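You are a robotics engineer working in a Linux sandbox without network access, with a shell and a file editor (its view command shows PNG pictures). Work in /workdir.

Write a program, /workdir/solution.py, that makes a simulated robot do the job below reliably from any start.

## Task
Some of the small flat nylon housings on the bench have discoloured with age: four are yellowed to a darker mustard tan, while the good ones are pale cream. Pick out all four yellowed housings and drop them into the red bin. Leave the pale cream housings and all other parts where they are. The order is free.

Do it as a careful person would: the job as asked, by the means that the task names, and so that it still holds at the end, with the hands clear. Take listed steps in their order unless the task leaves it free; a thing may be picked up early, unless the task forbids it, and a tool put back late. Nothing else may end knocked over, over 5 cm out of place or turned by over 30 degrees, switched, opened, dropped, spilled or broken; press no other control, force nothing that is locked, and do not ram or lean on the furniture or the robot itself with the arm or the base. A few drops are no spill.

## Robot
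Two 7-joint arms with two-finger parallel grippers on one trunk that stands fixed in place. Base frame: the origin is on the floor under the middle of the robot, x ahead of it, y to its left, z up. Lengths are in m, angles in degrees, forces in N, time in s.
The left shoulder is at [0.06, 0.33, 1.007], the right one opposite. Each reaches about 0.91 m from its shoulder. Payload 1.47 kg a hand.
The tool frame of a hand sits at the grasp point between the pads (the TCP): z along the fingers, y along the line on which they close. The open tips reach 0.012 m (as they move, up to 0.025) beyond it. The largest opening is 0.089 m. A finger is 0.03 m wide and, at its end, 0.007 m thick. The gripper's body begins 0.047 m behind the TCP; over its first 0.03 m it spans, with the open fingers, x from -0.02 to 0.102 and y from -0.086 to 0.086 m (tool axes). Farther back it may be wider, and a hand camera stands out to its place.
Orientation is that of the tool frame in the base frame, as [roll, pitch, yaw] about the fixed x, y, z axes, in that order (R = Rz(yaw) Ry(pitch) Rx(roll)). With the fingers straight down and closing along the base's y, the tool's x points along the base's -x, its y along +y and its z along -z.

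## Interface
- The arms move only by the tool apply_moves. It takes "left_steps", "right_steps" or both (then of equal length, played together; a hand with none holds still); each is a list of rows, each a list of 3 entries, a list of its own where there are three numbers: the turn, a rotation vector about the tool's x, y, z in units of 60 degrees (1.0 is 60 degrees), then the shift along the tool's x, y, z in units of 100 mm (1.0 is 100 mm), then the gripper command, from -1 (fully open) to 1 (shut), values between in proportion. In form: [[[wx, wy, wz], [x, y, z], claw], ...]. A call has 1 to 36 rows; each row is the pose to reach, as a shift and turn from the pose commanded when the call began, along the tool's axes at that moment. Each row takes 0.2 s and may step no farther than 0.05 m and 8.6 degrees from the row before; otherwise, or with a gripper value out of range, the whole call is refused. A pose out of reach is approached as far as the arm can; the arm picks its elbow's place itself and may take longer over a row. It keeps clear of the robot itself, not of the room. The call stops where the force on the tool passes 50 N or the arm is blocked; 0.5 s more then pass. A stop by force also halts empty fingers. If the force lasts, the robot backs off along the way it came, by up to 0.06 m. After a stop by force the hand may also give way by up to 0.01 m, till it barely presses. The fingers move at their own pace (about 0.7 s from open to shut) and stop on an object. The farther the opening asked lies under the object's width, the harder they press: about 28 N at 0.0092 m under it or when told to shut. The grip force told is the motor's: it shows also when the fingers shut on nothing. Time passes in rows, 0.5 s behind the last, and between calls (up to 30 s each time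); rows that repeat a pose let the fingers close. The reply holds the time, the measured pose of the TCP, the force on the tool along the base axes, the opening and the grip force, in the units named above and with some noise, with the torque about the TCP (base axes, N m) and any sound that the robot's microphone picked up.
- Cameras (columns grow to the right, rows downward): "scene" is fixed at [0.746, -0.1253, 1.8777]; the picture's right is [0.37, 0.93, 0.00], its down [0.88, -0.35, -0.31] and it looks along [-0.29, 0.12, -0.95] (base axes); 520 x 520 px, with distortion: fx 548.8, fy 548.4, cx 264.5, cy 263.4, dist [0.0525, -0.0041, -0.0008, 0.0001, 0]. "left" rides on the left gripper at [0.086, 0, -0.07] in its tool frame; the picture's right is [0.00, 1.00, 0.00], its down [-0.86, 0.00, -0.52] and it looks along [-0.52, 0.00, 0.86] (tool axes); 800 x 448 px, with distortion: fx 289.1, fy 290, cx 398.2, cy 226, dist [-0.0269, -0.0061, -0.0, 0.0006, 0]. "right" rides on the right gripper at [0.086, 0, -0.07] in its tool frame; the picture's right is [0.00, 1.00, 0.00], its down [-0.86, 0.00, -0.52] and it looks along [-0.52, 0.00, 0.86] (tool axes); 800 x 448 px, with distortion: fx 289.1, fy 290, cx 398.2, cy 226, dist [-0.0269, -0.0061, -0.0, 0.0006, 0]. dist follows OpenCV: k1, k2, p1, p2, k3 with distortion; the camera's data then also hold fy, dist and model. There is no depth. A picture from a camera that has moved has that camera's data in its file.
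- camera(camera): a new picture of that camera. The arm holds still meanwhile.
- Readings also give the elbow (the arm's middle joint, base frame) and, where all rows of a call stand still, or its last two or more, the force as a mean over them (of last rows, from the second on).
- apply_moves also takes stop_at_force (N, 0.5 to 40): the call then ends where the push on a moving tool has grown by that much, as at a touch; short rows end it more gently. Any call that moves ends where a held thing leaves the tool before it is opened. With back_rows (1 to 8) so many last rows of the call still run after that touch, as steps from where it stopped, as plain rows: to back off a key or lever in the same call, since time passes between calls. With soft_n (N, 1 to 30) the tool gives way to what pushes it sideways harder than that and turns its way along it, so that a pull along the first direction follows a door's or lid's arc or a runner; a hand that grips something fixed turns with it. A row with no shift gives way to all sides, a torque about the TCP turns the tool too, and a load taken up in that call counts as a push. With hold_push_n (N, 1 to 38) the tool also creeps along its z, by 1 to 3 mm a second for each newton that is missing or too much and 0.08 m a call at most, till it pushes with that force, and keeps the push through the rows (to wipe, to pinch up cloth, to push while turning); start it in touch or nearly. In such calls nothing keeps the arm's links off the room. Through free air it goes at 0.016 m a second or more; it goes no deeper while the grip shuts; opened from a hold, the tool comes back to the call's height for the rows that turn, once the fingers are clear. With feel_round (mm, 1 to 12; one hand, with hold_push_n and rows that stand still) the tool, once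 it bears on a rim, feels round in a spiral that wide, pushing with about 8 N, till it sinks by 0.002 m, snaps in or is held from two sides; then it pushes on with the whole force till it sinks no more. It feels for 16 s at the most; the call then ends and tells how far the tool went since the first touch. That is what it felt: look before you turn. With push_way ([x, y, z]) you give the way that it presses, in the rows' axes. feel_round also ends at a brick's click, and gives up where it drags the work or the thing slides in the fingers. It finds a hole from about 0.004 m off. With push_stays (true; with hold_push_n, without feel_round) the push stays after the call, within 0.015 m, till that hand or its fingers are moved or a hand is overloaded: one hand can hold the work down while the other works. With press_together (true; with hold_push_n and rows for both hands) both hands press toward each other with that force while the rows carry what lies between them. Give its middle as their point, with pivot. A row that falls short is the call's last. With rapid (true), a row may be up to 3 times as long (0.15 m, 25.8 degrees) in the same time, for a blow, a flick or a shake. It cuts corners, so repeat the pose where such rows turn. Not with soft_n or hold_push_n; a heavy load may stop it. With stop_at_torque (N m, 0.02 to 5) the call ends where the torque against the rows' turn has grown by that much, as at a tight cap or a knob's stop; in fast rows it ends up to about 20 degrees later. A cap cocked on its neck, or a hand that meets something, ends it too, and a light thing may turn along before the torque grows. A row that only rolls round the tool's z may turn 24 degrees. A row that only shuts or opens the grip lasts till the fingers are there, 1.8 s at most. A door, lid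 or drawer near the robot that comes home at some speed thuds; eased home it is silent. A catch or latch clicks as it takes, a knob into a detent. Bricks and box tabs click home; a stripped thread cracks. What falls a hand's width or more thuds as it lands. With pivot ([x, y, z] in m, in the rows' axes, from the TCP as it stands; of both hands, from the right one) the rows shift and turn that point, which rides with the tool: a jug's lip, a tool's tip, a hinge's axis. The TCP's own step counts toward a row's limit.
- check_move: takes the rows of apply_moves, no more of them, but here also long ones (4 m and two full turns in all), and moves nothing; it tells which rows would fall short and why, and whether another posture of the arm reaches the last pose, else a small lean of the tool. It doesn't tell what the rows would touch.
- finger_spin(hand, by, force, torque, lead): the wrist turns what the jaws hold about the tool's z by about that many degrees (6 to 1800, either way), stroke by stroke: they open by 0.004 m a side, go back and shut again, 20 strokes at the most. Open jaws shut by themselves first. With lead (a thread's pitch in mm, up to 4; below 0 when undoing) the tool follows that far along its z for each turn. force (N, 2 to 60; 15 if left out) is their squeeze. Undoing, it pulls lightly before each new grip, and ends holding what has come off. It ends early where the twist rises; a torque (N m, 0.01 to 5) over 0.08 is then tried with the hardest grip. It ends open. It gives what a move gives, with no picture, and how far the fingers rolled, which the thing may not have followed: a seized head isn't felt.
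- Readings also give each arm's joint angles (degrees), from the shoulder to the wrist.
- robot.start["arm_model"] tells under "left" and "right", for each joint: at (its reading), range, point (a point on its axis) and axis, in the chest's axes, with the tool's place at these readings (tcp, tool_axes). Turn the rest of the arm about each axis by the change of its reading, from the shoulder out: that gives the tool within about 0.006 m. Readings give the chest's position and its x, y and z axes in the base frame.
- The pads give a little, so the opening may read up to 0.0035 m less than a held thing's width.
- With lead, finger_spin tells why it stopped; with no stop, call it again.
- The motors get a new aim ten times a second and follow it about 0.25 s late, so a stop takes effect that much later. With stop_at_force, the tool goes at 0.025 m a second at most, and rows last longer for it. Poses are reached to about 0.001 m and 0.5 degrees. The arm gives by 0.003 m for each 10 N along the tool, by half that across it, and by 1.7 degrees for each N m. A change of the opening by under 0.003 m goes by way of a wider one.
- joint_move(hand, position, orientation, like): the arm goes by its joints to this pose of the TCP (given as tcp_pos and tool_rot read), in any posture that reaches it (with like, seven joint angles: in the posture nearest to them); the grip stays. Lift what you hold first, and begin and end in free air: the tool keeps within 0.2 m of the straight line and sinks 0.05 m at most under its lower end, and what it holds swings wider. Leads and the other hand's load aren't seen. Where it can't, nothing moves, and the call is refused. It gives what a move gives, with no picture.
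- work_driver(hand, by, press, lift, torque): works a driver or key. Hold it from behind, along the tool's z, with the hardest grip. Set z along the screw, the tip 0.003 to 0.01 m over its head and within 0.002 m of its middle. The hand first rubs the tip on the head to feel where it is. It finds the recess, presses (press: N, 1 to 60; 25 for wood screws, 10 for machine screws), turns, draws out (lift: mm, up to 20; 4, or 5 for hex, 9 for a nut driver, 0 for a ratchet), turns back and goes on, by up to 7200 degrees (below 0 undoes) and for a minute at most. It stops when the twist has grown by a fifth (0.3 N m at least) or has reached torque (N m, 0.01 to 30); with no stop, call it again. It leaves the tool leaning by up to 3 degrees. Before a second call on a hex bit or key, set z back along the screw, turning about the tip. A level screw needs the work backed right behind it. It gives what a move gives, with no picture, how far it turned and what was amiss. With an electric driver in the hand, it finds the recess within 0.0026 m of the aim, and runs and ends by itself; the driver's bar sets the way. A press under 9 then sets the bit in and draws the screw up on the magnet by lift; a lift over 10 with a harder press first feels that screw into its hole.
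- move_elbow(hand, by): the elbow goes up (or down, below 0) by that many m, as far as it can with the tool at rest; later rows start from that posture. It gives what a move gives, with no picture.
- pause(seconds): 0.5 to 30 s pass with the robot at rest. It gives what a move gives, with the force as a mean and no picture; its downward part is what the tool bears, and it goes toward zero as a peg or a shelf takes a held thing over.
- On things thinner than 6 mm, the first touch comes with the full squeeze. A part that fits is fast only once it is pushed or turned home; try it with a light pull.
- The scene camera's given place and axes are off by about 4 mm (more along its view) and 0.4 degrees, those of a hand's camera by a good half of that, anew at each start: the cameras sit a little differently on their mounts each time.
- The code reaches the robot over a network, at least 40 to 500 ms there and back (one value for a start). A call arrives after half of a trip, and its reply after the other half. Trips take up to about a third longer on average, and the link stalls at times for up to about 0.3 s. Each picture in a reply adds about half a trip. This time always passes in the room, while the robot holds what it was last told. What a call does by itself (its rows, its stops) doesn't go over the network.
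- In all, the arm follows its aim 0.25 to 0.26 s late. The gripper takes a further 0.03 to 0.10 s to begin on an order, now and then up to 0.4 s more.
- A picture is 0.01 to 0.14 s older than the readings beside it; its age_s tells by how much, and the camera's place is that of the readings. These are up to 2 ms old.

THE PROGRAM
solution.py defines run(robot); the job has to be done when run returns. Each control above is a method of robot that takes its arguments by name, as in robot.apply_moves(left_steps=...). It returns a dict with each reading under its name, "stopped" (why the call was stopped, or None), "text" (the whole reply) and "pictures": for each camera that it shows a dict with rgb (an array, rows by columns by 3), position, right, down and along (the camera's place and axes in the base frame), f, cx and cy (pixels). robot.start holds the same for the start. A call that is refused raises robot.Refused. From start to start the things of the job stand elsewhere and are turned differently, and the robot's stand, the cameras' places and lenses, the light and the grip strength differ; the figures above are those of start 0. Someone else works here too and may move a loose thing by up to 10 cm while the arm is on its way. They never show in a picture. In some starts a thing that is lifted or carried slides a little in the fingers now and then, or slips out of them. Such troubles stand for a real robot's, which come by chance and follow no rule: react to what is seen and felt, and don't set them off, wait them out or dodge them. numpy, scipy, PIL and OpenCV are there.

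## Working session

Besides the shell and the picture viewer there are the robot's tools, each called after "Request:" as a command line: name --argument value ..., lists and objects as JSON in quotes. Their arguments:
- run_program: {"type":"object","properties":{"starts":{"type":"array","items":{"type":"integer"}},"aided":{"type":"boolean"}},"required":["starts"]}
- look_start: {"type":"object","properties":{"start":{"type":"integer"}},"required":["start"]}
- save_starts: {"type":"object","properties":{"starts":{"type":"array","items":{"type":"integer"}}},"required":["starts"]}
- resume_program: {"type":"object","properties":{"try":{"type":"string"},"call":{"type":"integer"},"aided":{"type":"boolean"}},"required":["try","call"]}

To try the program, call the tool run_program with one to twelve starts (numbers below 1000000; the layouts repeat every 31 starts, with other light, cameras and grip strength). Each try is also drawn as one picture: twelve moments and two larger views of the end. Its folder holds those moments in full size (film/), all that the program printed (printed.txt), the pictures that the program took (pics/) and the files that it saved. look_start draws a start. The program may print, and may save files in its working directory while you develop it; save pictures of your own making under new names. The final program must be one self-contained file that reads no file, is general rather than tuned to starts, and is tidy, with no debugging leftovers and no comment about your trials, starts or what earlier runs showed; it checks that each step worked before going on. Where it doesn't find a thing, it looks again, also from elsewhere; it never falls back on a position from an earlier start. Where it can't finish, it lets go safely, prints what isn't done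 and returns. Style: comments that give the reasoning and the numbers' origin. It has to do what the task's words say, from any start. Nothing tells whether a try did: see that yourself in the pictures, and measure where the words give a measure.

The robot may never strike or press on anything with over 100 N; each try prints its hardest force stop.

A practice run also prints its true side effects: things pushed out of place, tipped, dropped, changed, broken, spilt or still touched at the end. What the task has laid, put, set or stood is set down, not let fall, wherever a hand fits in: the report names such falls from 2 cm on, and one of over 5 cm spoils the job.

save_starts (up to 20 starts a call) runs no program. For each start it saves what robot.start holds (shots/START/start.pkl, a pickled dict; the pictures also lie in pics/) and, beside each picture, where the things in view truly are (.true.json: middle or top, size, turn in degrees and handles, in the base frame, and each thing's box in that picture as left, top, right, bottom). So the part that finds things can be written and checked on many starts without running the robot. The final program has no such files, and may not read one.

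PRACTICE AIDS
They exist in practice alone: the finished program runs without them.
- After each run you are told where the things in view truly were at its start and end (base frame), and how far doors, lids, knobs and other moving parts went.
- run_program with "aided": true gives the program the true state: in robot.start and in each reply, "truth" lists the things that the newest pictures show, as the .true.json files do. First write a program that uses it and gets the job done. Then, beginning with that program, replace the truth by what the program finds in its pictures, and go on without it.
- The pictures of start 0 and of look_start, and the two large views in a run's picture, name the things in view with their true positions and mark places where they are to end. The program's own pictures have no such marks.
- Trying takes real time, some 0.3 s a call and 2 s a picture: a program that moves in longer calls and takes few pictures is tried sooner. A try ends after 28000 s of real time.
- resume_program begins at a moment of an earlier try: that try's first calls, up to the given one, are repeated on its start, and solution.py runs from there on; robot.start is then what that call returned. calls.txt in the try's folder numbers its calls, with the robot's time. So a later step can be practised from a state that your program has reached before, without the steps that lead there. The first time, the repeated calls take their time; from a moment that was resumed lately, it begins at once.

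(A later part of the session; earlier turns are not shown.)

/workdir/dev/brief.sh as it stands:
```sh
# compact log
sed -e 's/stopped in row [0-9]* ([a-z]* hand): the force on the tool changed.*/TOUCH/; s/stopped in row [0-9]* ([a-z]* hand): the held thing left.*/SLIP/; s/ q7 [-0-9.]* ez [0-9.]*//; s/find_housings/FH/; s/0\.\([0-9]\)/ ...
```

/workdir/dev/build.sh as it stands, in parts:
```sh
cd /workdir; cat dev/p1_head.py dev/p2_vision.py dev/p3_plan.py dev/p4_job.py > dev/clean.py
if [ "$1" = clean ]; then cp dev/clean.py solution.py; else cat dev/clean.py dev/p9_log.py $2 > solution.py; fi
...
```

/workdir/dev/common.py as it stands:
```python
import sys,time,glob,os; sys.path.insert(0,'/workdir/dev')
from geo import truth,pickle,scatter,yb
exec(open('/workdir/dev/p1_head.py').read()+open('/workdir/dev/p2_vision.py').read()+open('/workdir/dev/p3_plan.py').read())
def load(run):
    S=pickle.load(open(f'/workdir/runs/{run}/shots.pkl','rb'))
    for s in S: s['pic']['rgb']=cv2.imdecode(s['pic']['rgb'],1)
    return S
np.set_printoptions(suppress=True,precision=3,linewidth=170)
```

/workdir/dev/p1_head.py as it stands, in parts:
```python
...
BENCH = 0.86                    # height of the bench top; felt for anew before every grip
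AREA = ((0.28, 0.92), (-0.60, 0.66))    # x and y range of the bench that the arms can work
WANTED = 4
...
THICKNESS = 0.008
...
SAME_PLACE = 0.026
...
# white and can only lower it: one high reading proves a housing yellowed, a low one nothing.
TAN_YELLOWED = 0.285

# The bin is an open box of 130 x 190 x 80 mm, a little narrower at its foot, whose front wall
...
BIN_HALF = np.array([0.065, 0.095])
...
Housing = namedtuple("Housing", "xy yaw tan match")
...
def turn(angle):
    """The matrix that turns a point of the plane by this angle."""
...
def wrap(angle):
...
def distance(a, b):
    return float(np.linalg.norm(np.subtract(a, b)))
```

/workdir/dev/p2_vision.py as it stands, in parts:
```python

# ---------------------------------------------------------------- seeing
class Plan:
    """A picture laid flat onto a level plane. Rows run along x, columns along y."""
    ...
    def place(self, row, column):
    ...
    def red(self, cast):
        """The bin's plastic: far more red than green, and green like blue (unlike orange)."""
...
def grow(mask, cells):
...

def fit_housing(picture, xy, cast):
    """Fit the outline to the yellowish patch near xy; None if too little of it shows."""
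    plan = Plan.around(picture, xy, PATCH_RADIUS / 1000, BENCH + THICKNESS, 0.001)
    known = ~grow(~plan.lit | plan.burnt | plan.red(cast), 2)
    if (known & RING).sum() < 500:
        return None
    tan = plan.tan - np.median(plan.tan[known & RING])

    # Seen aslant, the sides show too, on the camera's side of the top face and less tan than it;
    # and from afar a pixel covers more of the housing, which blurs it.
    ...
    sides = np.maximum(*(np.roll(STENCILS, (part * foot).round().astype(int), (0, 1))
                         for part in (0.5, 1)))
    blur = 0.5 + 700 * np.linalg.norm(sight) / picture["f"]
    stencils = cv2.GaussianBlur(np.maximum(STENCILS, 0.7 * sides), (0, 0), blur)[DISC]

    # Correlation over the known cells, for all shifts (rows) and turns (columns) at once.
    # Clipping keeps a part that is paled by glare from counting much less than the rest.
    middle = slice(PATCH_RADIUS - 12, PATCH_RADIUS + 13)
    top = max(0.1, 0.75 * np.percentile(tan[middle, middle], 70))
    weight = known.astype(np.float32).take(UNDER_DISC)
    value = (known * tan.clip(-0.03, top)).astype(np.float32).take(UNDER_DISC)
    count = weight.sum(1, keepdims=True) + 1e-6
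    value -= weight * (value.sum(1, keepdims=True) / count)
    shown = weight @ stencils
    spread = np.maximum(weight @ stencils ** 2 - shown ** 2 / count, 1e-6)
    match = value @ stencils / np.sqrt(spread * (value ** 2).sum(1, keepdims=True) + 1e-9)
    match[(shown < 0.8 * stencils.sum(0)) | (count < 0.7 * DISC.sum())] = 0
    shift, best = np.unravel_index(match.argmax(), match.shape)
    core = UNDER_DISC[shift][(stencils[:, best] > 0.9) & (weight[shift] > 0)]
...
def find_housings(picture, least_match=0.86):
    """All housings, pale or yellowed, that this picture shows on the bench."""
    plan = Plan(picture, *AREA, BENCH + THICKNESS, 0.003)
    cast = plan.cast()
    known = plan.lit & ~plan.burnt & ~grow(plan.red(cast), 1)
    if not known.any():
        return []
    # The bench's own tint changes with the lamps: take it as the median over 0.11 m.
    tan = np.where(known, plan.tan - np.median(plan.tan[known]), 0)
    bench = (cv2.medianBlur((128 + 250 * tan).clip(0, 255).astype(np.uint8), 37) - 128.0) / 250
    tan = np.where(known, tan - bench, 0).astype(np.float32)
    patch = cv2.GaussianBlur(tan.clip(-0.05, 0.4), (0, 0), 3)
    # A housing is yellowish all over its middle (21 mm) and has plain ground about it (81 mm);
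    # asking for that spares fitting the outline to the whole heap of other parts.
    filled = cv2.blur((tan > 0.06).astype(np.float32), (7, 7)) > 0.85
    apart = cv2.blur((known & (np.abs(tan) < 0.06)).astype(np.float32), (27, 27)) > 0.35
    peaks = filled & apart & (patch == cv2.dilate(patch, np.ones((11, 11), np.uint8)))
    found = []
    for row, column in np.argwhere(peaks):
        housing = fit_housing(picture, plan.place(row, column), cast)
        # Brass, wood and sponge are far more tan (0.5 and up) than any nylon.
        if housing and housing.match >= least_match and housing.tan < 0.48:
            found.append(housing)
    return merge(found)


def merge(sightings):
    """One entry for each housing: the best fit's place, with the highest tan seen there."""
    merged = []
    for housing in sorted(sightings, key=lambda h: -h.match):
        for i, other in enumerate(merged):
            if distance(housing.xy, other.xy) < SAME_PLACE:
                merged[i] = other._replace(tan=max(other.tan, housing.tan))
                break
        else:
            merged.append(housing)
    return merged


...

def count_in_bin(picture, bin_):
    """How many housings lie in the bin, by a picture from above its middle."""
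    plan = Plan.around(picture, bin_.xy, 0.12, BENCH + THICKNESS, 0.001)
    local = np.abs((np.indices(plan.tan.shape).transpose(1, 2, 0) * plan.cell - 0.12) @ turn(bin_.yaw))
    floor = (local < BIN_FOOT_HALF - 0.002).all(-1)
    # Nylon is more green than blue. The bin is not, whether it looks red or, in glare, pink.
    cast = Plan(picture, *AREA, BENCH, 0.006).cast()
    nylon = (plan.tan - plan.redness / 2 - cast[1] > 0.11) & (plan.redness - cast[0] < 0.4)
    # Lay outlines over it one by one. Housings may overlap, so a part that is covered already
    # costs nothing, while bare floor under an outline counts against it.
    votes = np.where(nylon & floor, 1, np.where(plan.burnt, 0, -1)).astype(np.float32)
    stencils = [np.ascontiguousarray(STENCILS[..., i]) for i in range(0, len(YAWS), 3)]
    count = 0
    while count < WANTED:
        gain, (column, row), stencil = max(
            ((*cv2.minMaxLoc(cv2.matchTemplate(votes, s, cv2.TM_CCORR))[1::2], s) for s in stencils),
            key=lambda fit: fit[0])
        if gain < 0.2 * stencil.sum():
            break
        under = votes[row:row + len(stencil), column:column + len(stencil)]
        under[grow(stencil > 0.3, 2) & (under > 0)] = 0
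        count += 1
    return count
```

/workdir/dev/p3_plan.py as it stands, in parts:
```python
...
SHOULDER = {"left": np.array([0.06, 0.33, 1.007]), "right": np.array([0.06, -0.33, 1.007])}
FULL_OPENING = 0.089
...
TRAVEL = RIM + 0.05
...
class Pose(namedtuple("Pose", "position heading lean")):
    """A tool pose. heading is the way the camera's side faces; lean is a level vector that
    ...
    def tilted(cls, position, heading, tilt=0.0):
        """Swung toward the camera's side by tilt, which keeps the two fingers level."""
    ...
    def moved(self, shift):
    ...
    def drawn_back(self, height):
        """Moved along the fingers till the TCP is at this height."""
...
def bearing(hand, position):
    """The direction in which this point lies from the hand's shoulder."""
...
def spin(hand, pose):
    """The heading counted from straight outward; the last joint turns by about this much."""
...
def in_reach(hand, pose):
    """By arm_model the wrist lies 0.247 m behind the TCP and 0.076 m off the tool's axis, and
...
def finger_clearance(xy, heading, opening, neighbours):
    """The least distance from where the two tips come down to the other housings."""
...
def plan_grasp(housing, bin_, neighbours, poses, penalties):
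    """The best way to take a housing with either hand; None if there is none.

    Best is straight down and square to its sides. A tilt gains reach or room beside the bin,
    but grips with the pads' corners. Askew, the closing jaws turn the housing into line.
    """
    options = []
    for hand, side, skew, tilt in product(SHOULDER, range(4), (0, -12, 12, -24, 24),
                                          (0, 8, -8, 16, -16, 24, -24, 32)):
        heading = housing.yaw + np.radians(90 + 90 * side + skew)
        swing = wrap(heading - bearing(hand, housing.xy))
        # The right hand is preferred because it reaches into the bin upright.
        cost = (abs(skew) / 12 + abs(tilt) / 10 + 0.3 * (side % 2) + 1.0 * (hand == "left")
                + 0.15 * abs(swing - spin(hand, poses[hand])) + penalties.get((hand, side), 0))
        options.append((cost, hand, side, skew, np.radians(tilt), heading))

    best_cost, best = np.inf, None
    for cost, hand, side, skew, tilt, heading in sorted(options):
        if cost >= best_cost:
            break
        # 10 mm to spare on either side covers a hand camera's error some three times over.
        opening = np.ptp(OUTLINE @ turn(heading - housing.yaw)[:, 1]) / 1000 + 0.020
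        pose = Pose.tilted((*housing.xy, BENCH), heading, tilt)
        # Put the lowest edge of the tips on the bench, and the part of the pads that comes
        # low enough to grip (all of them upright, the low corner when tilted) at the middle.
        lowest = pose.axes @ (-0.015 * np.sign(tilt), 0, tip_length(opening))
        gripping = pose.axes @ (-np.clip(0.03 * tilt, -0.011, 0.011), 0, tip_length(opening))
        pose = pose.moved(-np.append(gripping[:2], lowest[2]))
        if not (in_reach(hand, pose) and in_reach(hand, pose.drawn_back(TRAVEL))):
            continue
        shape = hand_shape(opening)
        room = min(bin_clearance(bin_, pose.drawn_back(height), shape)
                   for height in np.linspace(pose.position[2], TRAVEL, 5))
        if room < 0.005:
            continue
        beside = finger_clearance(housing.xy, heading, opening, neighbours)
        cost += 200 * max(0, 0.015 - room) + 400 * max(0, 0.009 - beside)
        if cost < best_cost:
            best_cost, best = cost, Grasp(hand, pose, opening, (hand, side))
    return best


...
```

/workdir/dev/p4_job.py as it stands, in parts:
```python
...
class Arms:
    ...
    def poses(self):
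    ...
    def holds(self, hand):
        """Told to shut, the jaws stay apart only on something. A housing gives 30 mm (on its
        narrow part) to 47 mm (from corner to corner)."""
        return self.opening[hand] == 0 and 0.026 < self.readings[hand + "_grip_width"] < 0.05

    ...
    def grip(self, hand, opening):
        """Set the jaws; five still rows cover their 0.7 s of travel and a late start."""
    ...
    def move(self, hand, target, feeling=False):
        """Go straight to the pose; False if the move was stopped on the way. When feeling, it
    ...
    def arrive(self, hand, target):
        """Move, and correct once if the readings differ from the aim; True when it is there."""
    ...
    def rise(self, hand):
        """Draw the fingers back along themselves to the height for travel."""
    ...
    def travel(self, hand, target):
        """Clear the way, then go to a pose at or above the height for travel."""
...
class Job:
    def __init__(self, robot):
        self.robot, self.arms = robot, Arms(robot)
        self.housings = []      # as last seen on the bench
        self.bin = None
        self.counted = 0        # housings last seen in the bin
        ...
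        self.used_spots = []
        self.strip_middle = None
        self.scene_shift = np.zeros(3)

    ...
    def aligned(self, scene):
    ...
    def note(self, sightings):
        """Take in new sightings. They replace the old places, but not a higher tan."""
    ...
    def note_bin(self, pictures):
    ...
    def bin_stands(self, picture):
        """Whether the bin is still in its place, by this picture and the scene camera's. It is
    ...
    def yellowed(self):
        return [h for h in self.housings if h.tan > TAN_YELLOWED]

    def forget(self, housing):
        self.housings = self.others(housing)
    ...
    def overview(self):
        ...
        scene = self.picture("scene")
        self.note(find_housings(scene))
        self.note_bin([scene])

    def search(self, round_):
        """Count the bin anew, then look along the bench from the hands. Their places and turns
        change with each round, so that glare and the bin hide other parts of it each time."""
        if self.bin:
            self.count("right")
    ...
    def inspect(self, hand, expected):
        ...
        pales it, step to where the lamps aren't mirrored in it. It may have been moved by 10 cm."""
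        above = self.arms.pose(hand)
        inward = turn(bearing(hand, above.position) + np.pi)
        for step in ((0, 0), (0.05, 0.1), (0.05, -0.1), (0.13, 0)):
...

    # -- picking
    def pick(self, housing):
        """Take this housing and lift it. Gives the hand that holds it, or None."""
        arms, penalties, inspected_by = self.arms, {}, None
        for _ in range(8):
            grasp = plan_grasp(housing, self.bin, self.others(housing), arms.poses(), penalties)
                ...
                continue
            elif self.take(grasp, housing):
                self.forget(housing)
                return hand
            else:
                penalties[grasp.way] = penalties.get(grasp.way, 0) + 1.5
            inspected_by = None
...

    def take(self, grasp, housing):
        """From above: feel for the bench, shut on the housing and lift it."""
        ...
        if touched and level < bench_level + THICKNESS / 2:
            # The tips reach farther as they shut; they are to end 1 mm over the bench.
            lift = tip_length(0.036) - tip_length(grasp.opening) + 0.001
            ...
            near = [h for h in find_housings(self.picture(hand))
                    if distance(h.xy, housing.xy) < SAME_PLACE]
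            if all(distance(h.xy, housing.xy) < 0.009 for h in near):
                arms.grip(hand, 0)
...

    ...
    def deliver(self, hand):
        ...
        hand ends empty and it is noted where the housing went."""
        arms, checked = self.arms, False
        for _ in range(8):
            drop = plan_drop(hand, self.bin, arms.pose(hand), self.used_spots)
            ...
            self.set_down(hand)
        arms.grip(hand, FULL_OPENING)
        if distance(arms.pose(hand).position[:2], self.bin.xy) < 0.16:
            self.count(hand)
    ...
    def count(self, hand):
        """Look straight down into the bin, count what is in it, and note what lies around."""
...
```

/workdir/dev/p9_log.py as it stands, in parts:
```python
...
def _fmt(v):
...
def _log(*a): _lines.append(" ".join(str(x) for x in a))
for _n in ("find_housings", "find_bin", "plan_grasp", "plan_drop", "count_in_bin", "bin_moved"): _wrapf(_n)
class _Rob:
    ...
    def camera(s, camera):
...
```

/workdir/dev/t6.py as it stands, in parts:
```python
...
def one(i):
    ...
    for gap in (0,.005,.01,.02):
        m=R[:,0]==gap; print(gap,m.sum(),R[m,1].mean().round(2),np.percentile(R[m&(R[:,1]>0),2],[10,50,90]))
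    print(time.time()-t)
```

Request:
run_program --starts '[1,2,4,5,7,8,10,11]' --aided true

```text
start 1: the program ran to its end; ended at 157 s after 101 calls; force stops 0; side effects: none; picture: runs/007_start1/film.png
truly, at the start (base frame, m): yellowed nylon housing middle [0.571, -0.059, 0.864], turned -92.0 degrees; red scrap bin middle [0.525, -0.228, 0.9], turned 170.0 degrees; yellowed nylon housing middle [0.564, 0.225, 0.864], turned -86.0 degrees; yellowed nylon housing middle [0.645, 0.052, 0.864], turned 23.0 degrees; yellowed nylon housing middle [0.484, 0.104, 0.864], turned 24.0 degrees; pale nylon housing middle [0.534, 0.04, 0.864], turned -90.0 degrees; pale nylon housing middle [0.633, -0.06, 0.864], turned -90.0 degrees
truly, at the end (base frame, m): yellowed nylon housing middle [0.549, -0.21, 0.868], turned -125.0 degrees; red scrap bin middle [0.525, -0.228, 0.9], turned 170.0 degrees; yellowed nylon housing middle [0.5, -0.245, 0.868], turned -91.0 degrees; yellowed nylon housing middle [0.538, -0.251, 0.868], turned -7.0 degrees; yellowed nylon housing middle [0.508, -0.196, 0.868], turned 57.0 degrees; nail brush middle [0.54, -0.43, 0.877], turned -10.0 degrees; parts tray middle [0.58, -0.6, 0.875], turned -90.0 degrees; degreaser spray bottle trigger middle [0.705, -0.72, 1.04], turned to -0.0 degrees (shut 0.0, open 20.0); sponge middle [0.7, -0.42, 0.876]
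truly, parts that move: kitchen scale tare button slides from 0 (shut) to 2 (open) mm: -0 at the start, -0 to -0 on the way, -0 at the end; tester power switch turns from -25 (shut) to 25 (open) degrees: -25 at the start, -25 to -25 on the way, -25 at the end; tester range dial turns from -80 (shut) to 80 (open) degrees: -80 at the start, -80 to -80 on the way, -80 at the end; coil test key slides from 0 (shut) to 4 (open) mm: -0 at the start, -0 to -0 on the way, -0 at the end; degreaser spray bottle trigger turns from 0 (shut) to 20 (open) degrees: -0 at the start, -0 to -0 on the way, -0 at the end
Done: 4 yellowed housings are in the bin and none is left on the bench.

start 2: the program ran to its end; ended at 166 s after 93 calls; force stops 0; side effects: none; picture: runs/007_start2/film.png
truly, at the start (base frame, m): yellowed nylon housing middle [0.705, -0.081, 0.864], turned -21.0 degrees; red scrap bin middle [0.535, -0.321, 0.9], turned 44.0 degrees; yellowed nylon housing middle [0.612, 0.016, 0.864], turned -56.0 degrees; yellowed nylon housing middle [0.491, 0.1, 0.864], turned -60.0 degrees; yellowed nylon housing middle [0.465, -0.016, 0.864], turned 39.0 degrees; pale nylon housing middle [0.534, -0.01, 0.864], turned -90.0 degrees; pale nylon housing middle [0.634, -0.11, 0.864], turned -90.0 degrees
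truly, at the end (base frame, m): yellowed nylon housing middle [0.529, -0.363, 0.868], turned -49.0 degrees; red scrap bin middle [0.535, -0.321, 0.9], turned 44.0 degrees; yellowed nylon housing middle [0.557, -0.329, 0.868], turned -74.0 degrees; yellowed nylon housing middle [0.542, -0.288, 0.873], turned -68.0 degrees; yellowed nylon housing middle [0.512, -0.31, 0.868], turned -28.0 degrees; nail brush middle [0.54, -0.48, 0.877], turned -10.0 degrees; parts tray middle [0.58, -0.65, 0.875], turned -90.0 degrees; kitchen scale tare button middle [0.514, 0.795, 0.879], slid to -0.0 (shut 0.0, open 0.002); sponge middle [0.7, -0.47, 0.876]
truly, parts that move: kitchen scale tare button slides from 0 (shut) to 2 (open) mm: -0 at the start, -0 to -0 on the way, -0 at the end; tester power switch turns from -25 (shut) to 25 (open) degrees: -25 at the start, -25 to -25 on the way, -25 at the end; tester range dial turns from -80 (shut) to 80 (open) degrees: -80 at the start, -80 to -80 on the way, -80 at the end; coil test key slides from 0 (shut) to 4 (open) mm: -0 at the start, -0 to -0 on the way, -0 at the end; lamp test key slides from 0 (shut) to 4 (open) mm: -0 at the start, -0 to -0 on the way, -0 at the end; front contact leaf slides from 0 (shut) to 7 (open) mm: -0 at the start, -0 to -0 on the way, -0 at the end; rear contact leaf slides from 0 (shut) to 7 (open) mm: -0 at the start, -0 to -0 on the way, -0 at the end
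Done: 4 yellowed housings are in the bin and none is left on the bench.

start 4: the program ran to its end; ended at 138 s after 82 calls; force stops 0; side effects: none; picture: runs/007_start4/film.png
truly, at the start (base frame, m): yellowed nylon housing middle [0.689, 0.084, 0.864], turned 165.0 degrees; red scrap bin middle [0.597, -0.172, 0.9], turned -151.0 degrees; yellowed nylon housing middle [0.748, 0.097, 0.864], turned 177.0 degrees; yellowed nylon housing middle [0.566, 0.337, 0.864], turned -164.0 degrees; yellowed nylon housing middle [0.548, 0.229, 0.864], turned -51.0 degrees; pale nylon housing middle [0.584, 0.09, 0.864], turned -90.0 degrees; pale nylon housing middle [0.684, -0.01, 0.864], turned -90.0 degrees
truly, at the end (base frame, m): yellowed nylon housing middle [0.624, -0.179, 0.868], turned -168.0 degrees; red scrap bin middle [0.597, -0.172, 0.9], turned -151.0 degrees; yellowed nylon housing middle [0.593, -0.14, 0.868], turned -172.0 degrees; yellowed nylon housing middle [0.59, -0.202, 0.868], turned -143.0 degrees; yellowed nylon housing middle [0.56, -0.178, 0.868], turned -68.0 degrees; nail brush middle [0.59, -0.38, 0.877], turned -10.0 degrees; parts tray middle [0.63, -0.55, 0.875], turned -90.0 degrees; degreaser spray bottle trigger middle [0.755, -0.67, 1.04], turned to -0.0 degrees (shut 0.0, open 20.0)
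truly, parts that move: degreaser spray bottle trigger turns from 0 (shut) to 20 (open) degrees: -0 at the start, -0 to -0 on the way, -0 at the end; tester power switch turns from -25 (shut) to 25 (open) degrees: -25 at the start, -25 to -25 on the way, -25 at the end
No way to grip the housing at [0.91  0.513].
Done: 4 yellowed housings are in the bin and none is left on the bench.

start 5: the program ran to its end; ended at 168 s after 102 calls; force stops 0; side effects: none; picture: runs/007_start5/film.png
truly, at the start (base frame, m): yellowed nylon housing middle [0.424, 0.177, 0.864], turned -115.0 degrees; red scrap bin middle [0.562, -0.19, 0.9], turned -129.0 degrees; yellowed nylon housing middle [0.655, 0.181, 0.864], turned -124.0 degrees; yellowed nylon housing middle [0.576, 0.261, 0.864], turned 69.0 degrees; yellowed nylon housing middle [0.648, 0.04, 0.864], turned 40.0 degrees; pale nylon housing middle [0.484, 0.09, 0.864], turned -90.0 degrees; pale nylon housing middle [0.584, 0.2, 0.864], turned -90.0 degrees; pale nylon housing middle [0.584, -0.01, 0.864], turned -90.0 degrees; nail brush middle [0.49, -0.38, 0.877], turned -10.0 degrees
truly, at the end (base frame, m): yellowed nylon housing middle [0.592, -0.182, 0.868], turned 166.0 degrees; red scrap bin middle [0.562, -0.19, 0.9], turned -129.0 degrees; yellowed nylon housing middle [0.523, -0.191, 0.868], turned 167.0 degrees; yellowed nylon housing middle [0.558, -0.221, 0.868], turned -83.0 degrees; yellowed nylon housing middle [0.556, -0.159, 0.868], turned 27.0 degrees; parts tray middle [0.53, -0.55, 0.875], turned -90.0 degrees; nail brush middle [0.49, -0.38, 0.877], turned -10.0 degrees; sponge middle [0.65, -0.37, 0.876]; green pass bin middle [0.53, -0.83, 0.9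], turned -90.0 degrees
truly, parts that move: degreaser spray bottle trigger turns from 0 (shut) to 20 (open) degrees: -0 at the start, -0 to -0 on the way, -0 at the end; tester power switch turns from -25 (shut) to 25 (open) degrees: -25 at the start, -25 to -25 on the way, -25 at the end; tester range dial turns from -80 (shut) to 80 (open) degrees: -80 at the start, -80 to -80 on the way, -80 at the end; coil test key slides from 0 (shut) to 4 (open) mm: -0 at the start, -0 to -0 on the way, -0 at the end; front contact leaf slides from 0 (shut) to 7 (open) mm: -0 at the start, -0 to -0 on the way, -0 at the end
Done: 4 yellowed housings are in the bin and none is left on the bench.

start 7: the program ran to its end; ended at 176 s after 111 calls; force stops 0; side effects: none; picture: runs/007_start7/film.png
truly, at the start (base frame, m): yellowed nylon housing middle [0.452, -0.048, 0.864], turned -32.0 degrees; red scrap bin middle [0.576, -0.244, 0.9], turned 13.0 degrees; yellowed nylon housing middle [0.711, 0.061, 0.864], turned -125.0 degrees; yellowed nylon housing middle [0.49, 0.422, 0.864], turned -140.0 degrees; yellowed nylon housing middle [0.464, 0.264, 0.864], turned -58.0 degrees; pale nylon housing middle [0.534, 0.04, 0.864], turned -90.0 degrees
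truly, at the end (base frame, m): yellowed nylon housing middle [0.565, -0.275, 0.868], turned -57.0 degrees; red scrap bin middle [0.576, -0.244, 0.9], turned 13.0 degrees; yellowed nylon housing middle [0.538, -0.236, 0.868], turned -162.0 degrees; yellowed nylon housing middle [0.607, -0.263, 0.868], turned -61.0 degrees; yellowed nylon housing middle [0.604, -0.203, 0.868], turned 97.0 degrees; nail brush middle [0.54, -0.43, 0.877], turned -10.0 degrees; parts tray middle [0.58, -0.6, 0.875], turned -90.0 degrees; sponge middle [0.7, -0.42, 0.876]
truly, parts that move: kitchen scale tare button slides from 0 (shut) to 2 (open) mm: -0 at the start, -0 to -0 on the way, -0 at the end; tester power switch turns from -25 (shut) to 25 (open) degrees: -25 at the start, -25 to -25 on the way, -25 at the end; tester range dial turns from -80 (shut) to 80 (open) degrees: -80 at the start, -80 to -80 on the way, -80 at the end; coil test key slides from 0 (shut) to 4 (open) mm: -0 at the start, -0 to -0 on the way, -0 at the end
Done: 4 yellowed housings are in the bin and none is left on the bench.

start 8: the program ran to its end; ended at 170 s after 89 calls; force stops 0; side effects: none; picture: runs/007_start8/film.png
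truly, at the start (base frame, m): yellowed nylon housing middle [0.559, -0.149, 0.864], turned -12.0 degrees; red scrap bin middle [0.555, -0.293, 0.9], turned 79.0 degrees; yellowed nylon housing middle [0.63, -0.052, 0.864], turned -19.0 degrees; yellowed nylon housing middle [0.459, 0.08, 0.864], turned 78.0 degrees; yellowed nylon housing middle [0.592, 0.18, 0.864], turned -40.0 degrees; pale nylon housing middle [0.533, -0.01, 0.864], turned -90.0 degrees; pale nylon housing middle [0.634, 0.1, 0.864], turned -90.0 degrees
truly, at the end (base frame, m): yellowed nylon housing middle [0.576, -0.323, 0.868], turned -33.0 degrees; red scrap bin middle [0.555, -0.293, 0.9], turned 79.0 degrees; yellowed nylon housing middle [0.526, -0.311, 0.868], turned -30.0 degrees; yellowed nylon housing middle [0.583, -0.276, 0.868], turned 7.0 degrees; yellowed nylon housing middle [0.543, -0.273, 0.868], turned 35.0 degrees; nail brush middle [0.54, -0.48, 0.877], turned -10.0 degrees; parts tray middle [0.58, -0.65, 0.875], turned -90.0 degrees; sponge middle [0.7, -0.47, 0.876]
truly, parts that move: kitchen scale tare button slides from 0 (shut) to 2 (open) mm: -0 at the start, -0 to -0 on the way, -0 at the end; tester power switch turns from -25 (shut) to 25 (open) degrees: -25 at the start, -25 to -25 on the way, -25 at the end; tester range dial turns from -80 (shut) to 80 (open) degrees: -80 at the start, -80 to -80 on the way, -80 at the end; coil test key slides from 0 (shut) to 4 (open) mm: -0 at the start, -0 to -0 on the way, -0 at the end
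Done: 4 yellowed housings are in the bin and none is left on the bench.

start 10: the program crashed; ended at 66 s after 43 calls; force stops 0; side effects: none; picture: runs/007_start10/film.png
truly, at the start (base frame, m): yellowed nylon housing middle [0.401, -0.042, 0.864], turned -161.0 degrees; red scrap bin middle [0.506, -0.224, 0.9], turned -44.0 degrees; yellowed nylon housing middle [0.458, 0.162, 0.864], turned -158.0 degrees; yellowed nylon housing middle [0.54, 0.227, 0.864], turned -17.0 degrees; yellowed nylon housing middle [0.631, 0.27, 0.864], turned 113.0 degrees; pale nylon housing middle [0.484, 0.04, 0.864], turned -90.0 degrees; pale nylon housing middle [0.583, -0.06, 0.864], turned -90.0 degrees; pale nylon housing middle [0.584, 0.15, 0.864], turned -90.0 degrees; tubular connector middle [0.755, -0.027, 0.865], turned -160.0 degrees; tubular connector middle [0.757, 0.028, 0.865], turned -24.0 degrees; tubular connector middle [0.771, 0.023, 0.873], turned -82.0 degrees; tubular connector middle [0.777, -0.07, 0.865], turned -172.0 degrees; tubular connector middle [0.783, -0.018, 0.865], turned -134.0 degrees; screw bag middle [0.761, 0.077, 0.867]; tubular connector middle [0.783, 0.021, 0.865], turned -100.0 degrees; tubular connector middle [0.796, -0.004, 0.873], turned -121.0 degrees
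truly, at the end (base frame, m): yellowed nylon housing middle [0.475, -0.225, 0.868], turned -160.0 degrees; red scrap bin middle [0.506, -0.224, 0.9], turned -44.0 degrees; yellowed nylon housing middle [0.504, -0.198, 0.868], turned -158.0 degrees; yellowed nylon housing middle [0.54, 0.227, 0.864], turned -17.0 degrees; yellowed nylon housing middle [0.631, 0.27, 0.864], turned 113.0 degrees; pale nylon housing middle [0.584, 0.15, 0.864], turned -90.0 degrees; pale nylon housing middle [0.484, 0.04, 0.864], turned -90.0 degrees; two-pole barrier strip middle [0.771, 0.245, 0.87], turned -94.0 degrees; grey terminal block with a red wire middle [0.744, 0.301, 0.864], turned -90.0 degrees; long rail clamp middle [0.743, 0.37, 0.866], turned -90.0 degrees; two-pole nylon block middle [0.789, 0.299, 0.868], turned -121.0 degrees; nail brush middle [0.49, -0.43, 0.877], turned -10.0 degrees; red terminal block with two rail hooks middle [0.778, 0.126, 0.865], turned -90.0 degrees; short rail clamp middle [0.745, 0.397, 0.866], turned -81.0 degrees; screw bag middle [0.761, 0.077, 0.867]; contact block stack middle [0.806, 0.181, 0.872], turned -107.0 degrees
truly, parts that move: kitchen scale tare button slides from 0 (shut) to 2 (open) mm: -0 at the start, -0 to -0 on the way, -0 at the end; tester power switch turns from -25 (shut) to 25 (open) degrees: -25 at the start, -25 to -25 on the way, -25 at the end; tester range dial turns from -80 (shut) to 80 (open) degrees: -80 at the start, -80 to -80 on the way, -80 at the end; coil test key slides from 0 (shut) to 4 (open) mm: -0 at the start, -0 to -0 on the way, -0 at the end; degreaser spray bottle trigger turns from 0 (shut) to 20 (open) degrees: -0 at the start, -0 to -0 on the way, -0 at the end
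Traceback (most recent call last):
  File "solution.py", line 929, in run
    try: _run(r)
         ~~~~^^^
  File "solution.py", line 887, in run
    step()
    ~~~~^^
  File "solution.py", line 852, in work
    hand = self.pick(min(self.yellowed(), key=lambda h: h.xy[1]))
  File "solution.py", line 737, in pick
    expected, housing = housing, self.inspect(hand, housing)
                                 ~~~~~~~~~~~~^^^^^^^^^^^^^^^
  File "solution.py", line 714, in inspect
    if nearest in there or not there:
       ^^^^^^^^^^^^^^^^
ValueError: The truth value of an array with more than one element is ambiguous. Use a.any() or a.all()

start 11: the program ran to its end; ended at 137 s after 83 calls; force stops 0; side effects: none; picture: runs/007_start11/film.png
truly, at the start (base frame, m): yellowed nylon housing middle [0.465, -0.112, 0.864], turned -68.0 degrees; red scrap bin middle [0.652, -0.188, 0.9], turned -77.0 degrees; yellowed nylon housing middle [0.631, 0.086, 0.864], turned 50.0 degrees; yellowed nylon housing middle [0.701, 0.095, 0.864], turned -110.0 degrees; yellowed nylon housing middle [0.562, 0.346, 0.864], turned 12.0 degrees; pale nylon housing middle [0.534, 0.04, 0.864], turned -90.0 degrees; pale nylon housing middle [0.633, -0.06, 0.864], turned -90.0 degrees
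truly, at the end (base frame, m): yellowed nylon housing middle [0.618, -0.167, 0.868], turned -142.0 degrees; red scrap bin middle [0.652, -0.188, 0.9], turned -77.0 degrees; yellowed nylon housing middle [0.638, -0.226, 0.868], turned 63.0 degrees; yellowed nylon housing middle [0.664, -0.161, 0.868], turned -170.0 degrees; yellowed nylon housing middle [0.682, -0.216, 0.869], turned 1.0 degrees; nail brush middle [0.54, -0.43, 0.877], turned -10.0 degrees; parts tray middle [0.58, -0.6, 0.875], turned -90.0 degrees; sponge middle [0.7, -0.42, 0.876]
truly, parts that move: kitchen scale tare button slides from 0 (shut) to 2 (open) mm: -0 at the start, -0 to -0 on the way, -0 at the end; tester power switch turns from -25 (shut) to 25 (open) degrees: -25 at the start, -25 to -25 on the way, -25 at the end
Done: 4 yellowed housings are in the bin and none is left on the bench.
```

```bash
cd /workdir; python3 dev/events.py $(cd runs; ls -d 007*); grep -n "0.910,0.513" runs/007_start4/log.txt | cut -c1-300; grep -B1 "0.910,0.513" runs/007_start4/log.txt | head -1; cd dev; python3 t4.py $(cd ../runs; ls -d 007*); sed -i 's/,np.percentile(R\[m&(R\[:,1\]>0),2\],\[10,50,90\])/,R[m\&(R[:,1]>0),2].mean()/' t6.py; python3 t6.py 2>/dev/null
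```

```text
start1 i rT.881 w0 w59 i i rT.881 w36 C1 | i rT.883 w39 C2 | i rT.882 w36 C3 | i i lT.882 w36 C4 |
start10 i rT.882 w36 C1 | i rT.882 w36 C2 | i
start11 i rT.882 w36 C1 | i lT.882 w36 C2 | i lT.884 w36 C3 | i lT.882 w36 C4 |
start2 i rT.884 w36 C1 | i i i i i rT.882 w36 C2 | i rT.882 w36 C3 | i rT.882 w36 C4 |
start4 i lT.883 w39 C1 | i lT.884 w39 C2 | i lT.882 w36 C3 | i lT.882 w36 C4 | plan_grasp None
start5 i lT.882 w0 w56 i i rT.883 w39 C1 | i rT.882 w36 C2 | i lT.882 w36 C3 | i lT.881 w39 C4 |
start7 i rT.882 w36 C1 | i rT.884 w39 C2 | i i i lT.882 w36 C3 | i lT.882 w36 SLIP@84(0.583,-0.233,0.987) C3 | i rT.882 w36 C4 |
start8 i rT.882 w36 C1 | i rT.882 w36 C2 | i rT.882 w36 C3 | i i lT.882 w36 C4 |
2:find_housings [H(0.560,0.333 196 tan0.34 m0.98) H(0.543,0.226 308 tan0.33 m0.98) H(0.676,-0.012 268 tan0.18 m0.98) H(0.682,0.082 168 tan0.32 m0.98) H(0.739,0.095 176 tan0.34 m0.98) H(0.580,0.089 268 tan0.17 m0.96) H(0.910,0.513 284 tan0.31 m0.90)]
find_housings [H(0.545,0.228 308 tan0.28 m0.99) H(0.685,0.084 164 tan0.35 m0.98) H(0.679,0.199 272 tan0.18 m0.98) H(0.563,0.337 196 tan0.28 m0.98) H(0.743,0.097 180 tan0.33 m0.98) H(0.583,0.089 272 tan0.20 m0.97)]
   weak 007_start1 23 [0.212 0.005 2.    0.855 0.336]
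007_start1 r[-2  3] r[0 3] r[ 2 -1] r[-1  4] r[-1  4] l[ 4 -3]
007_start10 r[2 0] r[2 0] l[-3  0]
007_start11 r[1 1] l[-1 -1] l[-2 -1] l[-1  0]
007_start2 r[ 4 -2] r[ 4 -2] r[ 3 -1] r[ 3 -1]
007_start4 l[0 1] l[0 0] l[0 0] l[ 0 -1]
007_start5 l[ 0 -1] r[-1  1] r[0 2] l[-1 -2] l[ 0 -1]
   weak 007_start7 14 [0.214 0.019 2.    0.685 0.173]
007_start7 r[-2  3] r[-2  3] r[-2  4] l[-18   5] l[-3  1] r[-2  3]
007_start8 r[0 2] r[-1  2] r[-2  4]
other yel 1 69 match [0.672 0.767 0.946 0.97  0.981] pos [ 3.6 17.2 24. ] yaw [ 1.  12.6 44. ] tan [0.186 0.211 0.334 0.367 0.373]
other yel 0 185 match [0.663 0.815 0.933 0.957 0.986] pos [ 3.6 16.6 23. ] yaw [ 2.   9.6 42. ] tan [0.114 0.136 0.183 0.206 0.221]
inspect yel 1 34 match [0.685 0.873 0.979 0.984 0.99 ] pos [ 2.2  4.7 18.7] yaw [1. 2. 2.] tan [0.173 0.302 0.352 0.368 0.372]
inspect yel 0 1 match [0.978 0.978 0.978 0.978 0.978] pos [3. 3. 3.] yaw [2. 2. 2.] tan [0.146 0.146 0.146 0.146 0.146]
take yel 1 31 match [0.901 0.931 0.949 0.953 0.966] pos [2.8 5.4 5.4] yaw [1. 2. 3.] tan [0.243 0.263 0.35  0.362 0.368]
take yel 0 1 match [0.87 0.87 0.87 0.87 0.87] pos [3. 3. 3.] yaw [2. 2. 2.] tan [0.171 0.171 0.171 0.171 0.171]
[('007_start2', 5, array([ 0.577, -0.497]), 0.88, 0.48), ('007_start5', 10, array([ 0.518, -0.407]), 0.85, 0.48), ('007_start7', 5, array([ 0.565, -0.456]), 0.83, 0.47)]
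0 46 0.0 nan
0.005 62 0.0 nan
0.01 61 0.44 8.0
0.02 55 0.96 6.943396226415095
107.18384408950806
```

```bash
cd /workdir; sh dev/brief.sh 007_start7 150 | grep -A22 "^83 "; echo; sh dev/brief.sh 007_start2 150 | sed -n '28,58p' | grep -v "^bin_moved"
```

```text
83 t126.4 pick/take/rise/move left 3 P([.489 .422 .989] h-50 t-0) w .036  
plan_drop [P([ .586 -.258  .934] h-8 t40) 2]
84 t131.0 deliver/travel/arrive/move left 18 P([ .583 -.233  .987] h-10 t38) w .0002 SLIP
85 t133.2 run/work/deliver/grip left 5 P([ .586 -.23   .99 ] h-9 t38) w .0892  
86 t135.6 count/travel/arrive/move left 9 P([ .537 -.202  1.011] h-48 t20) w .0892  
87 camera left count #24
find_bin Bin(.576,-.244 14)
count_in_bin 3
FH [H(.633,.147 272 tan.18 m.95) H(.632,-.056 272 tan.11 m.90)]
88 t141.5 work/overview/park/move left 20 P([.346 .529 1.103] h35 t-0) w .0892  
89 camera scene overview #25
FH [H(.647,-.111 340 tan.36 m.99) H(.633,.145 268 tan.18 m.99) H(.534,.036 272 tan.20 m.98) H(.878,-.001 152 tan.18 m.98) H(.902,-.047 312 tan.22 m.98
find_bin Bin(.575,-.251 13)
plan_grasp [right P([ .647 -.111  .882] h70 t0) .056 [right 0]]
90 t146.6 pick/travel/arrive/move right 16 P([ .647 -.11   .989] h70 t0) w .089  
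91 camera right inspect #26
FH [H(.644,-.107 340 tan.36 m.99) H(.631,-.058 268 tan.15 m.94)]
92 camera scene bin_stands #27
bin_moved False
bin_moved False
plan_grasp [right P([ .644 -.107  .882] h70 t0) .056 [right 0]]
93 t148.7 pick/travel/arrive/move right 1 P([ .644 -.107  .988] h70 t-0) w .0561  
94 t154.0 work/pick/take/move right 23 P([ .644 -.11   .882] h70 t0) w .0561 TOUCH

plan_drop [P([ .536 -.355  .929] h45 t0) 0]
15 t28.2 deliver/travel/arrive/move right 1 P([ .536 -.354  .99 ] h45 t0) w .036  
16 t31.6 run/work/deliver/move right 13 P([ .534 -.356  .929] h45 t-0) w .036  
17 t33.6 run/work/deliver/grip right 5 P([ .534 -.356  .929] h45 t-0) w .0494  
18 t34.8 run/work/deliver/move right 2 P([ .536 -.356  .99 ] h45 t0) w .0494  
19 t37.1 run/work/deliver/grip right 5 P([ .535 -.356  .99 ] h45 t0) w .0884  
20 t38.6 count/travel/arrive/move right 3 P([ .496 -.365  1.01 ] h45 t20) w .0884  
21 camera right count #5
find_bin Bin(.540,-.320 44)
count_in_bin 1
FH [H(.577,-.497 180 tan.48 m.88)]
plan_grasp [right P([ .577 -.497  .882] h-90 t0) .056 [right 0]]
22 t44.0 pick/travel/arrive/move right 18 P([ .568 -.482  .992] h-77 t-1) w .0884  
23 t45.2 pick/travel/arrive/move right 2 P([ .576 -.495  .99 ] h-90 t0) w .0884  
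24 camera right inspect #6
FH []
25 t47.4 pick/inspect/arrive/move right 3 P([ .498 -.575  1.   ] h-90 t0) w .0884  
26 camera right inspect #7
FH []
27 t5.1 pick/inspect/arrive/move right 6 P([ .56  -.385  1.   ] h-90 t0) w .0884  
28 camera right inspect #8
FH [H(.631,-.123 272 tan.19 m.92) H(.894,-.102 312 tan.18 m.90)]
29 t52.5 pick/inspect/arrive/move right 4 P([ .452 -.453  .998] h-90 t0) w .0884  
30 camera right inspect #9
FH []
plan_grasp [right P([ .471 -.014  .882] h-50 t0) .056 [right 2]]
31 t56.2 pick/travel/arrive/move right 11 P([ .475 -.015  .991] h-50 t-0) w .0884  
32 t57.3 pick/travel/arrive/move right 1 P([ .47  -.014  .99 ] h-50 t0) w .0884  
33 camera right inspect #10
FH [H(.466,-.020 40 tan.36 m.98) H(.492,.094 300 tan.36 m.97) H(.631,.094 272 tan.20 m.96) H(.610,.012 304 tan.20 m.96) H(.534,-.013 272 tan.14 m.96)]
34 camera scene bin_stands #11
```

```bash
cd /workdir; python3 - <<'E'
def edit(p):
    global s,path
    if p is None or 'path' in globals(): open(path,'w').write(s)
    if p: path=p; s=open(p).read()
def rep(a,b):
    global s
    assert s.count(a)==1,(s.count(a),a); s=s.replace(a,b)
def between(a,b): return s[s.index(a):s.index(b)]

edit('dev/p1_head.py')
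rep('''TAN_YELLOWED = 0.285
''','''# Brass, wood and sponge measure 0.47 and more.
TAN_YELLOWED, TAN_MOST = 0.285, 0.45
''')
rep('''# ---------------------------------------------------------------- seeing''' if '-- seeing' in s else '''    return float(np.linalg.norm(np.subtract(a, b)))
''','''    return float(np.linalg.norm(np.subtract(a, b)))


def is_yellowed(housing):
    return TAN_YELLOWED < housing.tan < TAN_MOST
''')

edit('dev/p2_vision.py')
rep('''def fit_housing(picture, xy, cast):
    """Fit the outline to the yellowish patch near xy; None if too little of it shows."""''','''def fit_housing(picture, xy, cast, ground=-0.03):
    """Fit the outline to the patch near xy that is more tan than the ground; None if too little
    of it shows."""''')
rep("top = max(0.1, 0.75 *","top = max(ground + 0.1, 0.75 *")
rep("tan.clip(-0.03, top)","tan.clip(ground, top)")
rep('''        # Brass, wood and sponge are far more tan (0.5 and up) than any nylon.
        if housing and housing.match >= least_match and housing.tan < 0.48:''','''        if housing and housing.match >= least_match and housing.tan < TAN_MOST:''')
rep('''def merge(sightings):''','''def fit_awry(picture, xy):
    """Fits for a yellowed housing that is known to be near xy but doesn't show a clean outline.
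    In case it lies on a pale one, they are also made with all that is pale taken for ground."""
    cast = Plan(picture, *AREA, BENCH, 0.008).cast()
    fits = [fit_housing(picture, xy + step, cast, ground)
            for step in product((-0.011, 0, 0.011), repeat=2) for ground in (-0.03, 0.21)]
    return [h for h in fits if h and is_yellowed(h) and h.match > 0.5]


def merge(sightings):''')
rep('''def count_in_bin(''','''def find_fallen(picture, earlier, bin_):
    """The places outside the bin that have turned tan since an earlier picture of the same
    camera. This finds a fallen housing whether it leans, stands or lies on something."""
    now, then = (Plan(p, *AREA, BENCH + THICKNESS, 0.003) for p in (picture, earlier))
    known = now.lit & then.lit & ~grow(now.red(now.cast()), 1)
    gain = np.where(known, now.tan - then.tan - np.median((now.tan - then.tan)[known]), 0)
    # On a pale housing, a yellowed one adds 0.12 or more; on its edge it covers 3 square cm.
    new = cv2.GaussianBlur(gain, (0, 0), 1) > 0.1
    _, _, stats, centres = cv2.connectedComponentsWithStats(new.astype(np.uint8))
    places = [now.place(row, column) for (column, row), area
              in zip(centres[1:], stats[1:, cv2.CC_STAT_AREA]) if area * now.cell ** 2 > 0.00015]
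    return [xy for xy in places if (np.abs((xy - bin_.xy) @ turn(bin_.yaw)) > BIN_HALF).any()]


def count_in_bin(''')

edit('dev/p3_plan.py')
rep(between('''    Best is straight down and square''','''    best_cost, best = np.inf, None
    for cost, hand, side'''),'''    Best is straight down and square to its sides. A tilt gains reach or room beside the bin,
    but grips with the pads' corners. Askew, the closing jaws turn the housing into line. Set
    11 mm off its middle, the 30 mm wide fingers get at a housing that lies against a wall.
    """
    options = []
    for hand, side, skew, tilt, offset in product(
            SHOULDER, range(4), (0, -12, 12, -24, 24, -36, 36), (0, 8, -8, 16, -16, 24, -24, 32),
            (0, -0.011, 0.011)):
        heading = housing.yaw + np.radians(90 + 90 * side + skew)
        swing = wrap(heading - bearing(hand, housing.xy))
        # The right hand is preferred because it reaches into the bin upright.
        cost = (abs(skew) / 12 + abs(tilt) / 10 + 150 * abs(offset) + 0.3 * (side % 2)
                + 1.0 * (hand == "left") + 0.15 * abs(swing - spin(hand, poses[hand]))
                + penalties.get((hand, side), 0))
        options.append((cost, hand, side, heading, np.radians(tilt), offset))

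''')
rep("for cost, hand, side, skew, tilt, heading in sorted(options):","for cost, hand, side, heading, tilt, offset in sorted(options):")
rep('''        pose = Pose.tilted((*housing.xy, BENCH), heading, tilt)
''','''        middle = housing.xy + offset * turn(heading)[:, 0]
        pose = Pose.tilted((*middle, BENCH), heading, tilt)
''')
rep("finger_clearance(housing.xy, heading,","finger_clearance(middle, heading,")

edit('dev/p4_job.py')
rep('''        """Told to shut, the jaws stay apart only on something. A housing gives 30 mm (on its
        narrow part) to 47 mm (from corner to corner)."""
        return self.opening[hand] == 0 and 0.026 <''','''        """Told to shut, the jaws stay apart only on something. A housing gives from 5 mm
        (on its edge, with the pads' give) to 47 mm (from corner to corner)."""
        return self.opening[hand] == 0 and 0.004 <''')
rep('''        self.strip_middle = None
''','''        self.fallen = []        # places that have turned tan since the start
        self.underneath = []    # the pale housings, once one may have fallen on them
        self.strip_middle = None
''')
rep("if h.tan > TAN_YELLOWED]\n\n    def forget","if is_yellowed(h)]\n\n    def forget")
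rep('''        self.note(find_housings(scene))
        self.note_bin([scene])
''','''        self.note(find_housings(scene))
        self.note_bin([scene])
        if self.bin and self.delivered < WANTED and not self.yellowed():
            first = self.aligned(self.robot.start["pictures"]["scene"])
            self.fallen = find_fallen(scene, first, self.bin)
            self.note([Housing(xy, 0, TAN_YELLOWED + 0.01, 0) for xy in self.fallen])
''')
rep(between('''        above = self.arms.pose(hand)
        inward''','''    # -- picking'''),'''        above, awry = self.arms.pose(hand), []
        inward = turn(bearing(hand, above.position) + np.pi)
        for step in ((0, 0), (0.05, 0.1), (0.05, -0.1), (0.13, 0)):
            if any(step):
                aside = above.moved((*(inward @ step), 0.01))
                if not (in_reach(hand, aside) and self.arms.arrive(hand, aside)):
                    continue
            picture = self.picture(hand)
            seen = sorted(find_housings(picture), key=lambda h: distance(h.xy, expected.xy))
            self.note(seen)
            there = [h for h in seen if distance(h.xy, expected.xy) < SAME_PLACE]
            around = [h for h in seen if distance(h.xy, expected.xy) < 0.13]
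            proven = [h for h in there or around if is_yellowed(h)]
            if proven:
                if not there:
                    self.forget(expected)
                self.bin_stands(picture)
                return proven[0]
            # Only what has newly come to a place is taken without a clean outline: other parts
            # on the bench are of much the same colour.
            if any(distance(xy, expected.xy) < SAME_PLACE for xy in self.fallen):
                awry += fit_awry(picture, expected.xy)
        self.forget(expected)
        return max(awry, key=lambda h: h.match, default=None)

''')
rep('''        arms, penalties, inspected_by = self.arms, {}, None
        for _ in range(8):''','''        arms, penalties, inspected_by, misses = self.arms, {}, None, 0
        for _ in range(8):''')
rep('''            elif self.take(grasp, housing):
                self.forget(housing)
                return hand
            else:
''','''            else:
                # If it may have fallen on a pale one, every other try passes over that one.
                raised = misses % 2 == 0 and any(distance(h.xy, housing.xy) < 0.04
                                                 for h in self.underneath)
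                if self.take(grasp, housing, raised):
                    self.forget(housing)
                    return hand
                misses += 1
''')
rep(between('''    def take(self''','''            # The tips reach farther'''),'''    def take(self, grasp, housing, raised):
        """From above: feel for the bench (or stop one housing's thickness over it, if raised),
        shut on the housing and lift it."""
        arms, hand = self.arms, grasp.hand
        floor = grasp.pose.position[2] + raised * THICKNESS
        touched = not arms.move(hand, grasp.pose.drawn_back(floor - 0.008 * (not raised)),
                                feeling=True)
        level = arms.pose(hand).position[2]
        # A touch half a housing too high is on a housing or another part, not on the bench.
        if (touched or raised) and level < floor + THICKNESS / 2:
''')
rep('''                    if distance(h.xy, housing.xy) < SAME_PLACE]
            if all(''','''                    if is_yellowed(h) and distance(h.xy, housing.xy) < SAME_PLACE]
            if all(''')
rep('''        arms, checked = self.arms, False
''','''        arms, checked, before = self.arms, False, self.delivered
''')
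rep('''        arms.grip(hand, FULL_OPENING)
        if distance(''','''        elif self.delivered == before:
            self.underneath += [h for h in self.housings if not is_yellowed(h)]
        arms.grip(hand, FULL_OPENING)
        if distance(''')
edit(None)
E
sed -i 's/"bin_moved")/"bin_moved", "find_fallen")/' dev/p9_log.py
cat >> dev/p9_log.py <<'E'
_fa = fit_awry
def fit_awry(p, xy):
    r = _fa(p, xy); _log("fit_awry", _fmt(sorted(r, key=lambda h: -h.match)[:2])); return r
E
cat > dev/hook_pale.py <<'E'

_deliver = Job.deliver
_count = [0]
def _hook(self, hand):
    _count[0] += 1
    if _count[0] in (1, 3, 5):
        rng = np.random.default_rng(int(self.bin.xy[0] * 1e4) + _count[0])
        arms = self.arms
        pale = [h for h in self.housings if h.tan < .24 and h.xy[0] < .7 and distance(h.xy, self.bin.xy) > .2 and all(distance(h.xy, y.xy) > .07 for y in self.yellowed())]
        for h in rng.permutation(len(pale)):
            xy = pale[h].xy + rng.uniform(.008, .03) * turn(rng.uniform(0, 6.3))[0]
            pose = Pose.tilted((*xy, TRAVEL), bearing(hand, xy) + rng.uniform(-1, 1))
            if in_reach(hand, pose):
                arms.travel(hand, pose); arms.move(hand, pose.drawn_back(BENCH + .024 + .02))
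                arms.grip(hand, .06); arms.rise(hand); arms.opening[hand] = 0
                _log("HOOK on", _fmt(pale[h]), "at", xy.round(3))
                arms.grip(hand, 0)
                break
    _deliver(self, hand)
Job.deliver = _hook
E
sh dev/build.sh x dev/hook_pale.py; cd dev; python3 t6.py 2>/dev/null
```

```text
0 46 0.63 8.0
0.005 62 0.98 7.213114754098361
0.01 61 1.0 5.508196721311475
0.02 55 1.0 4.509090909090909
292.1470944881439
```

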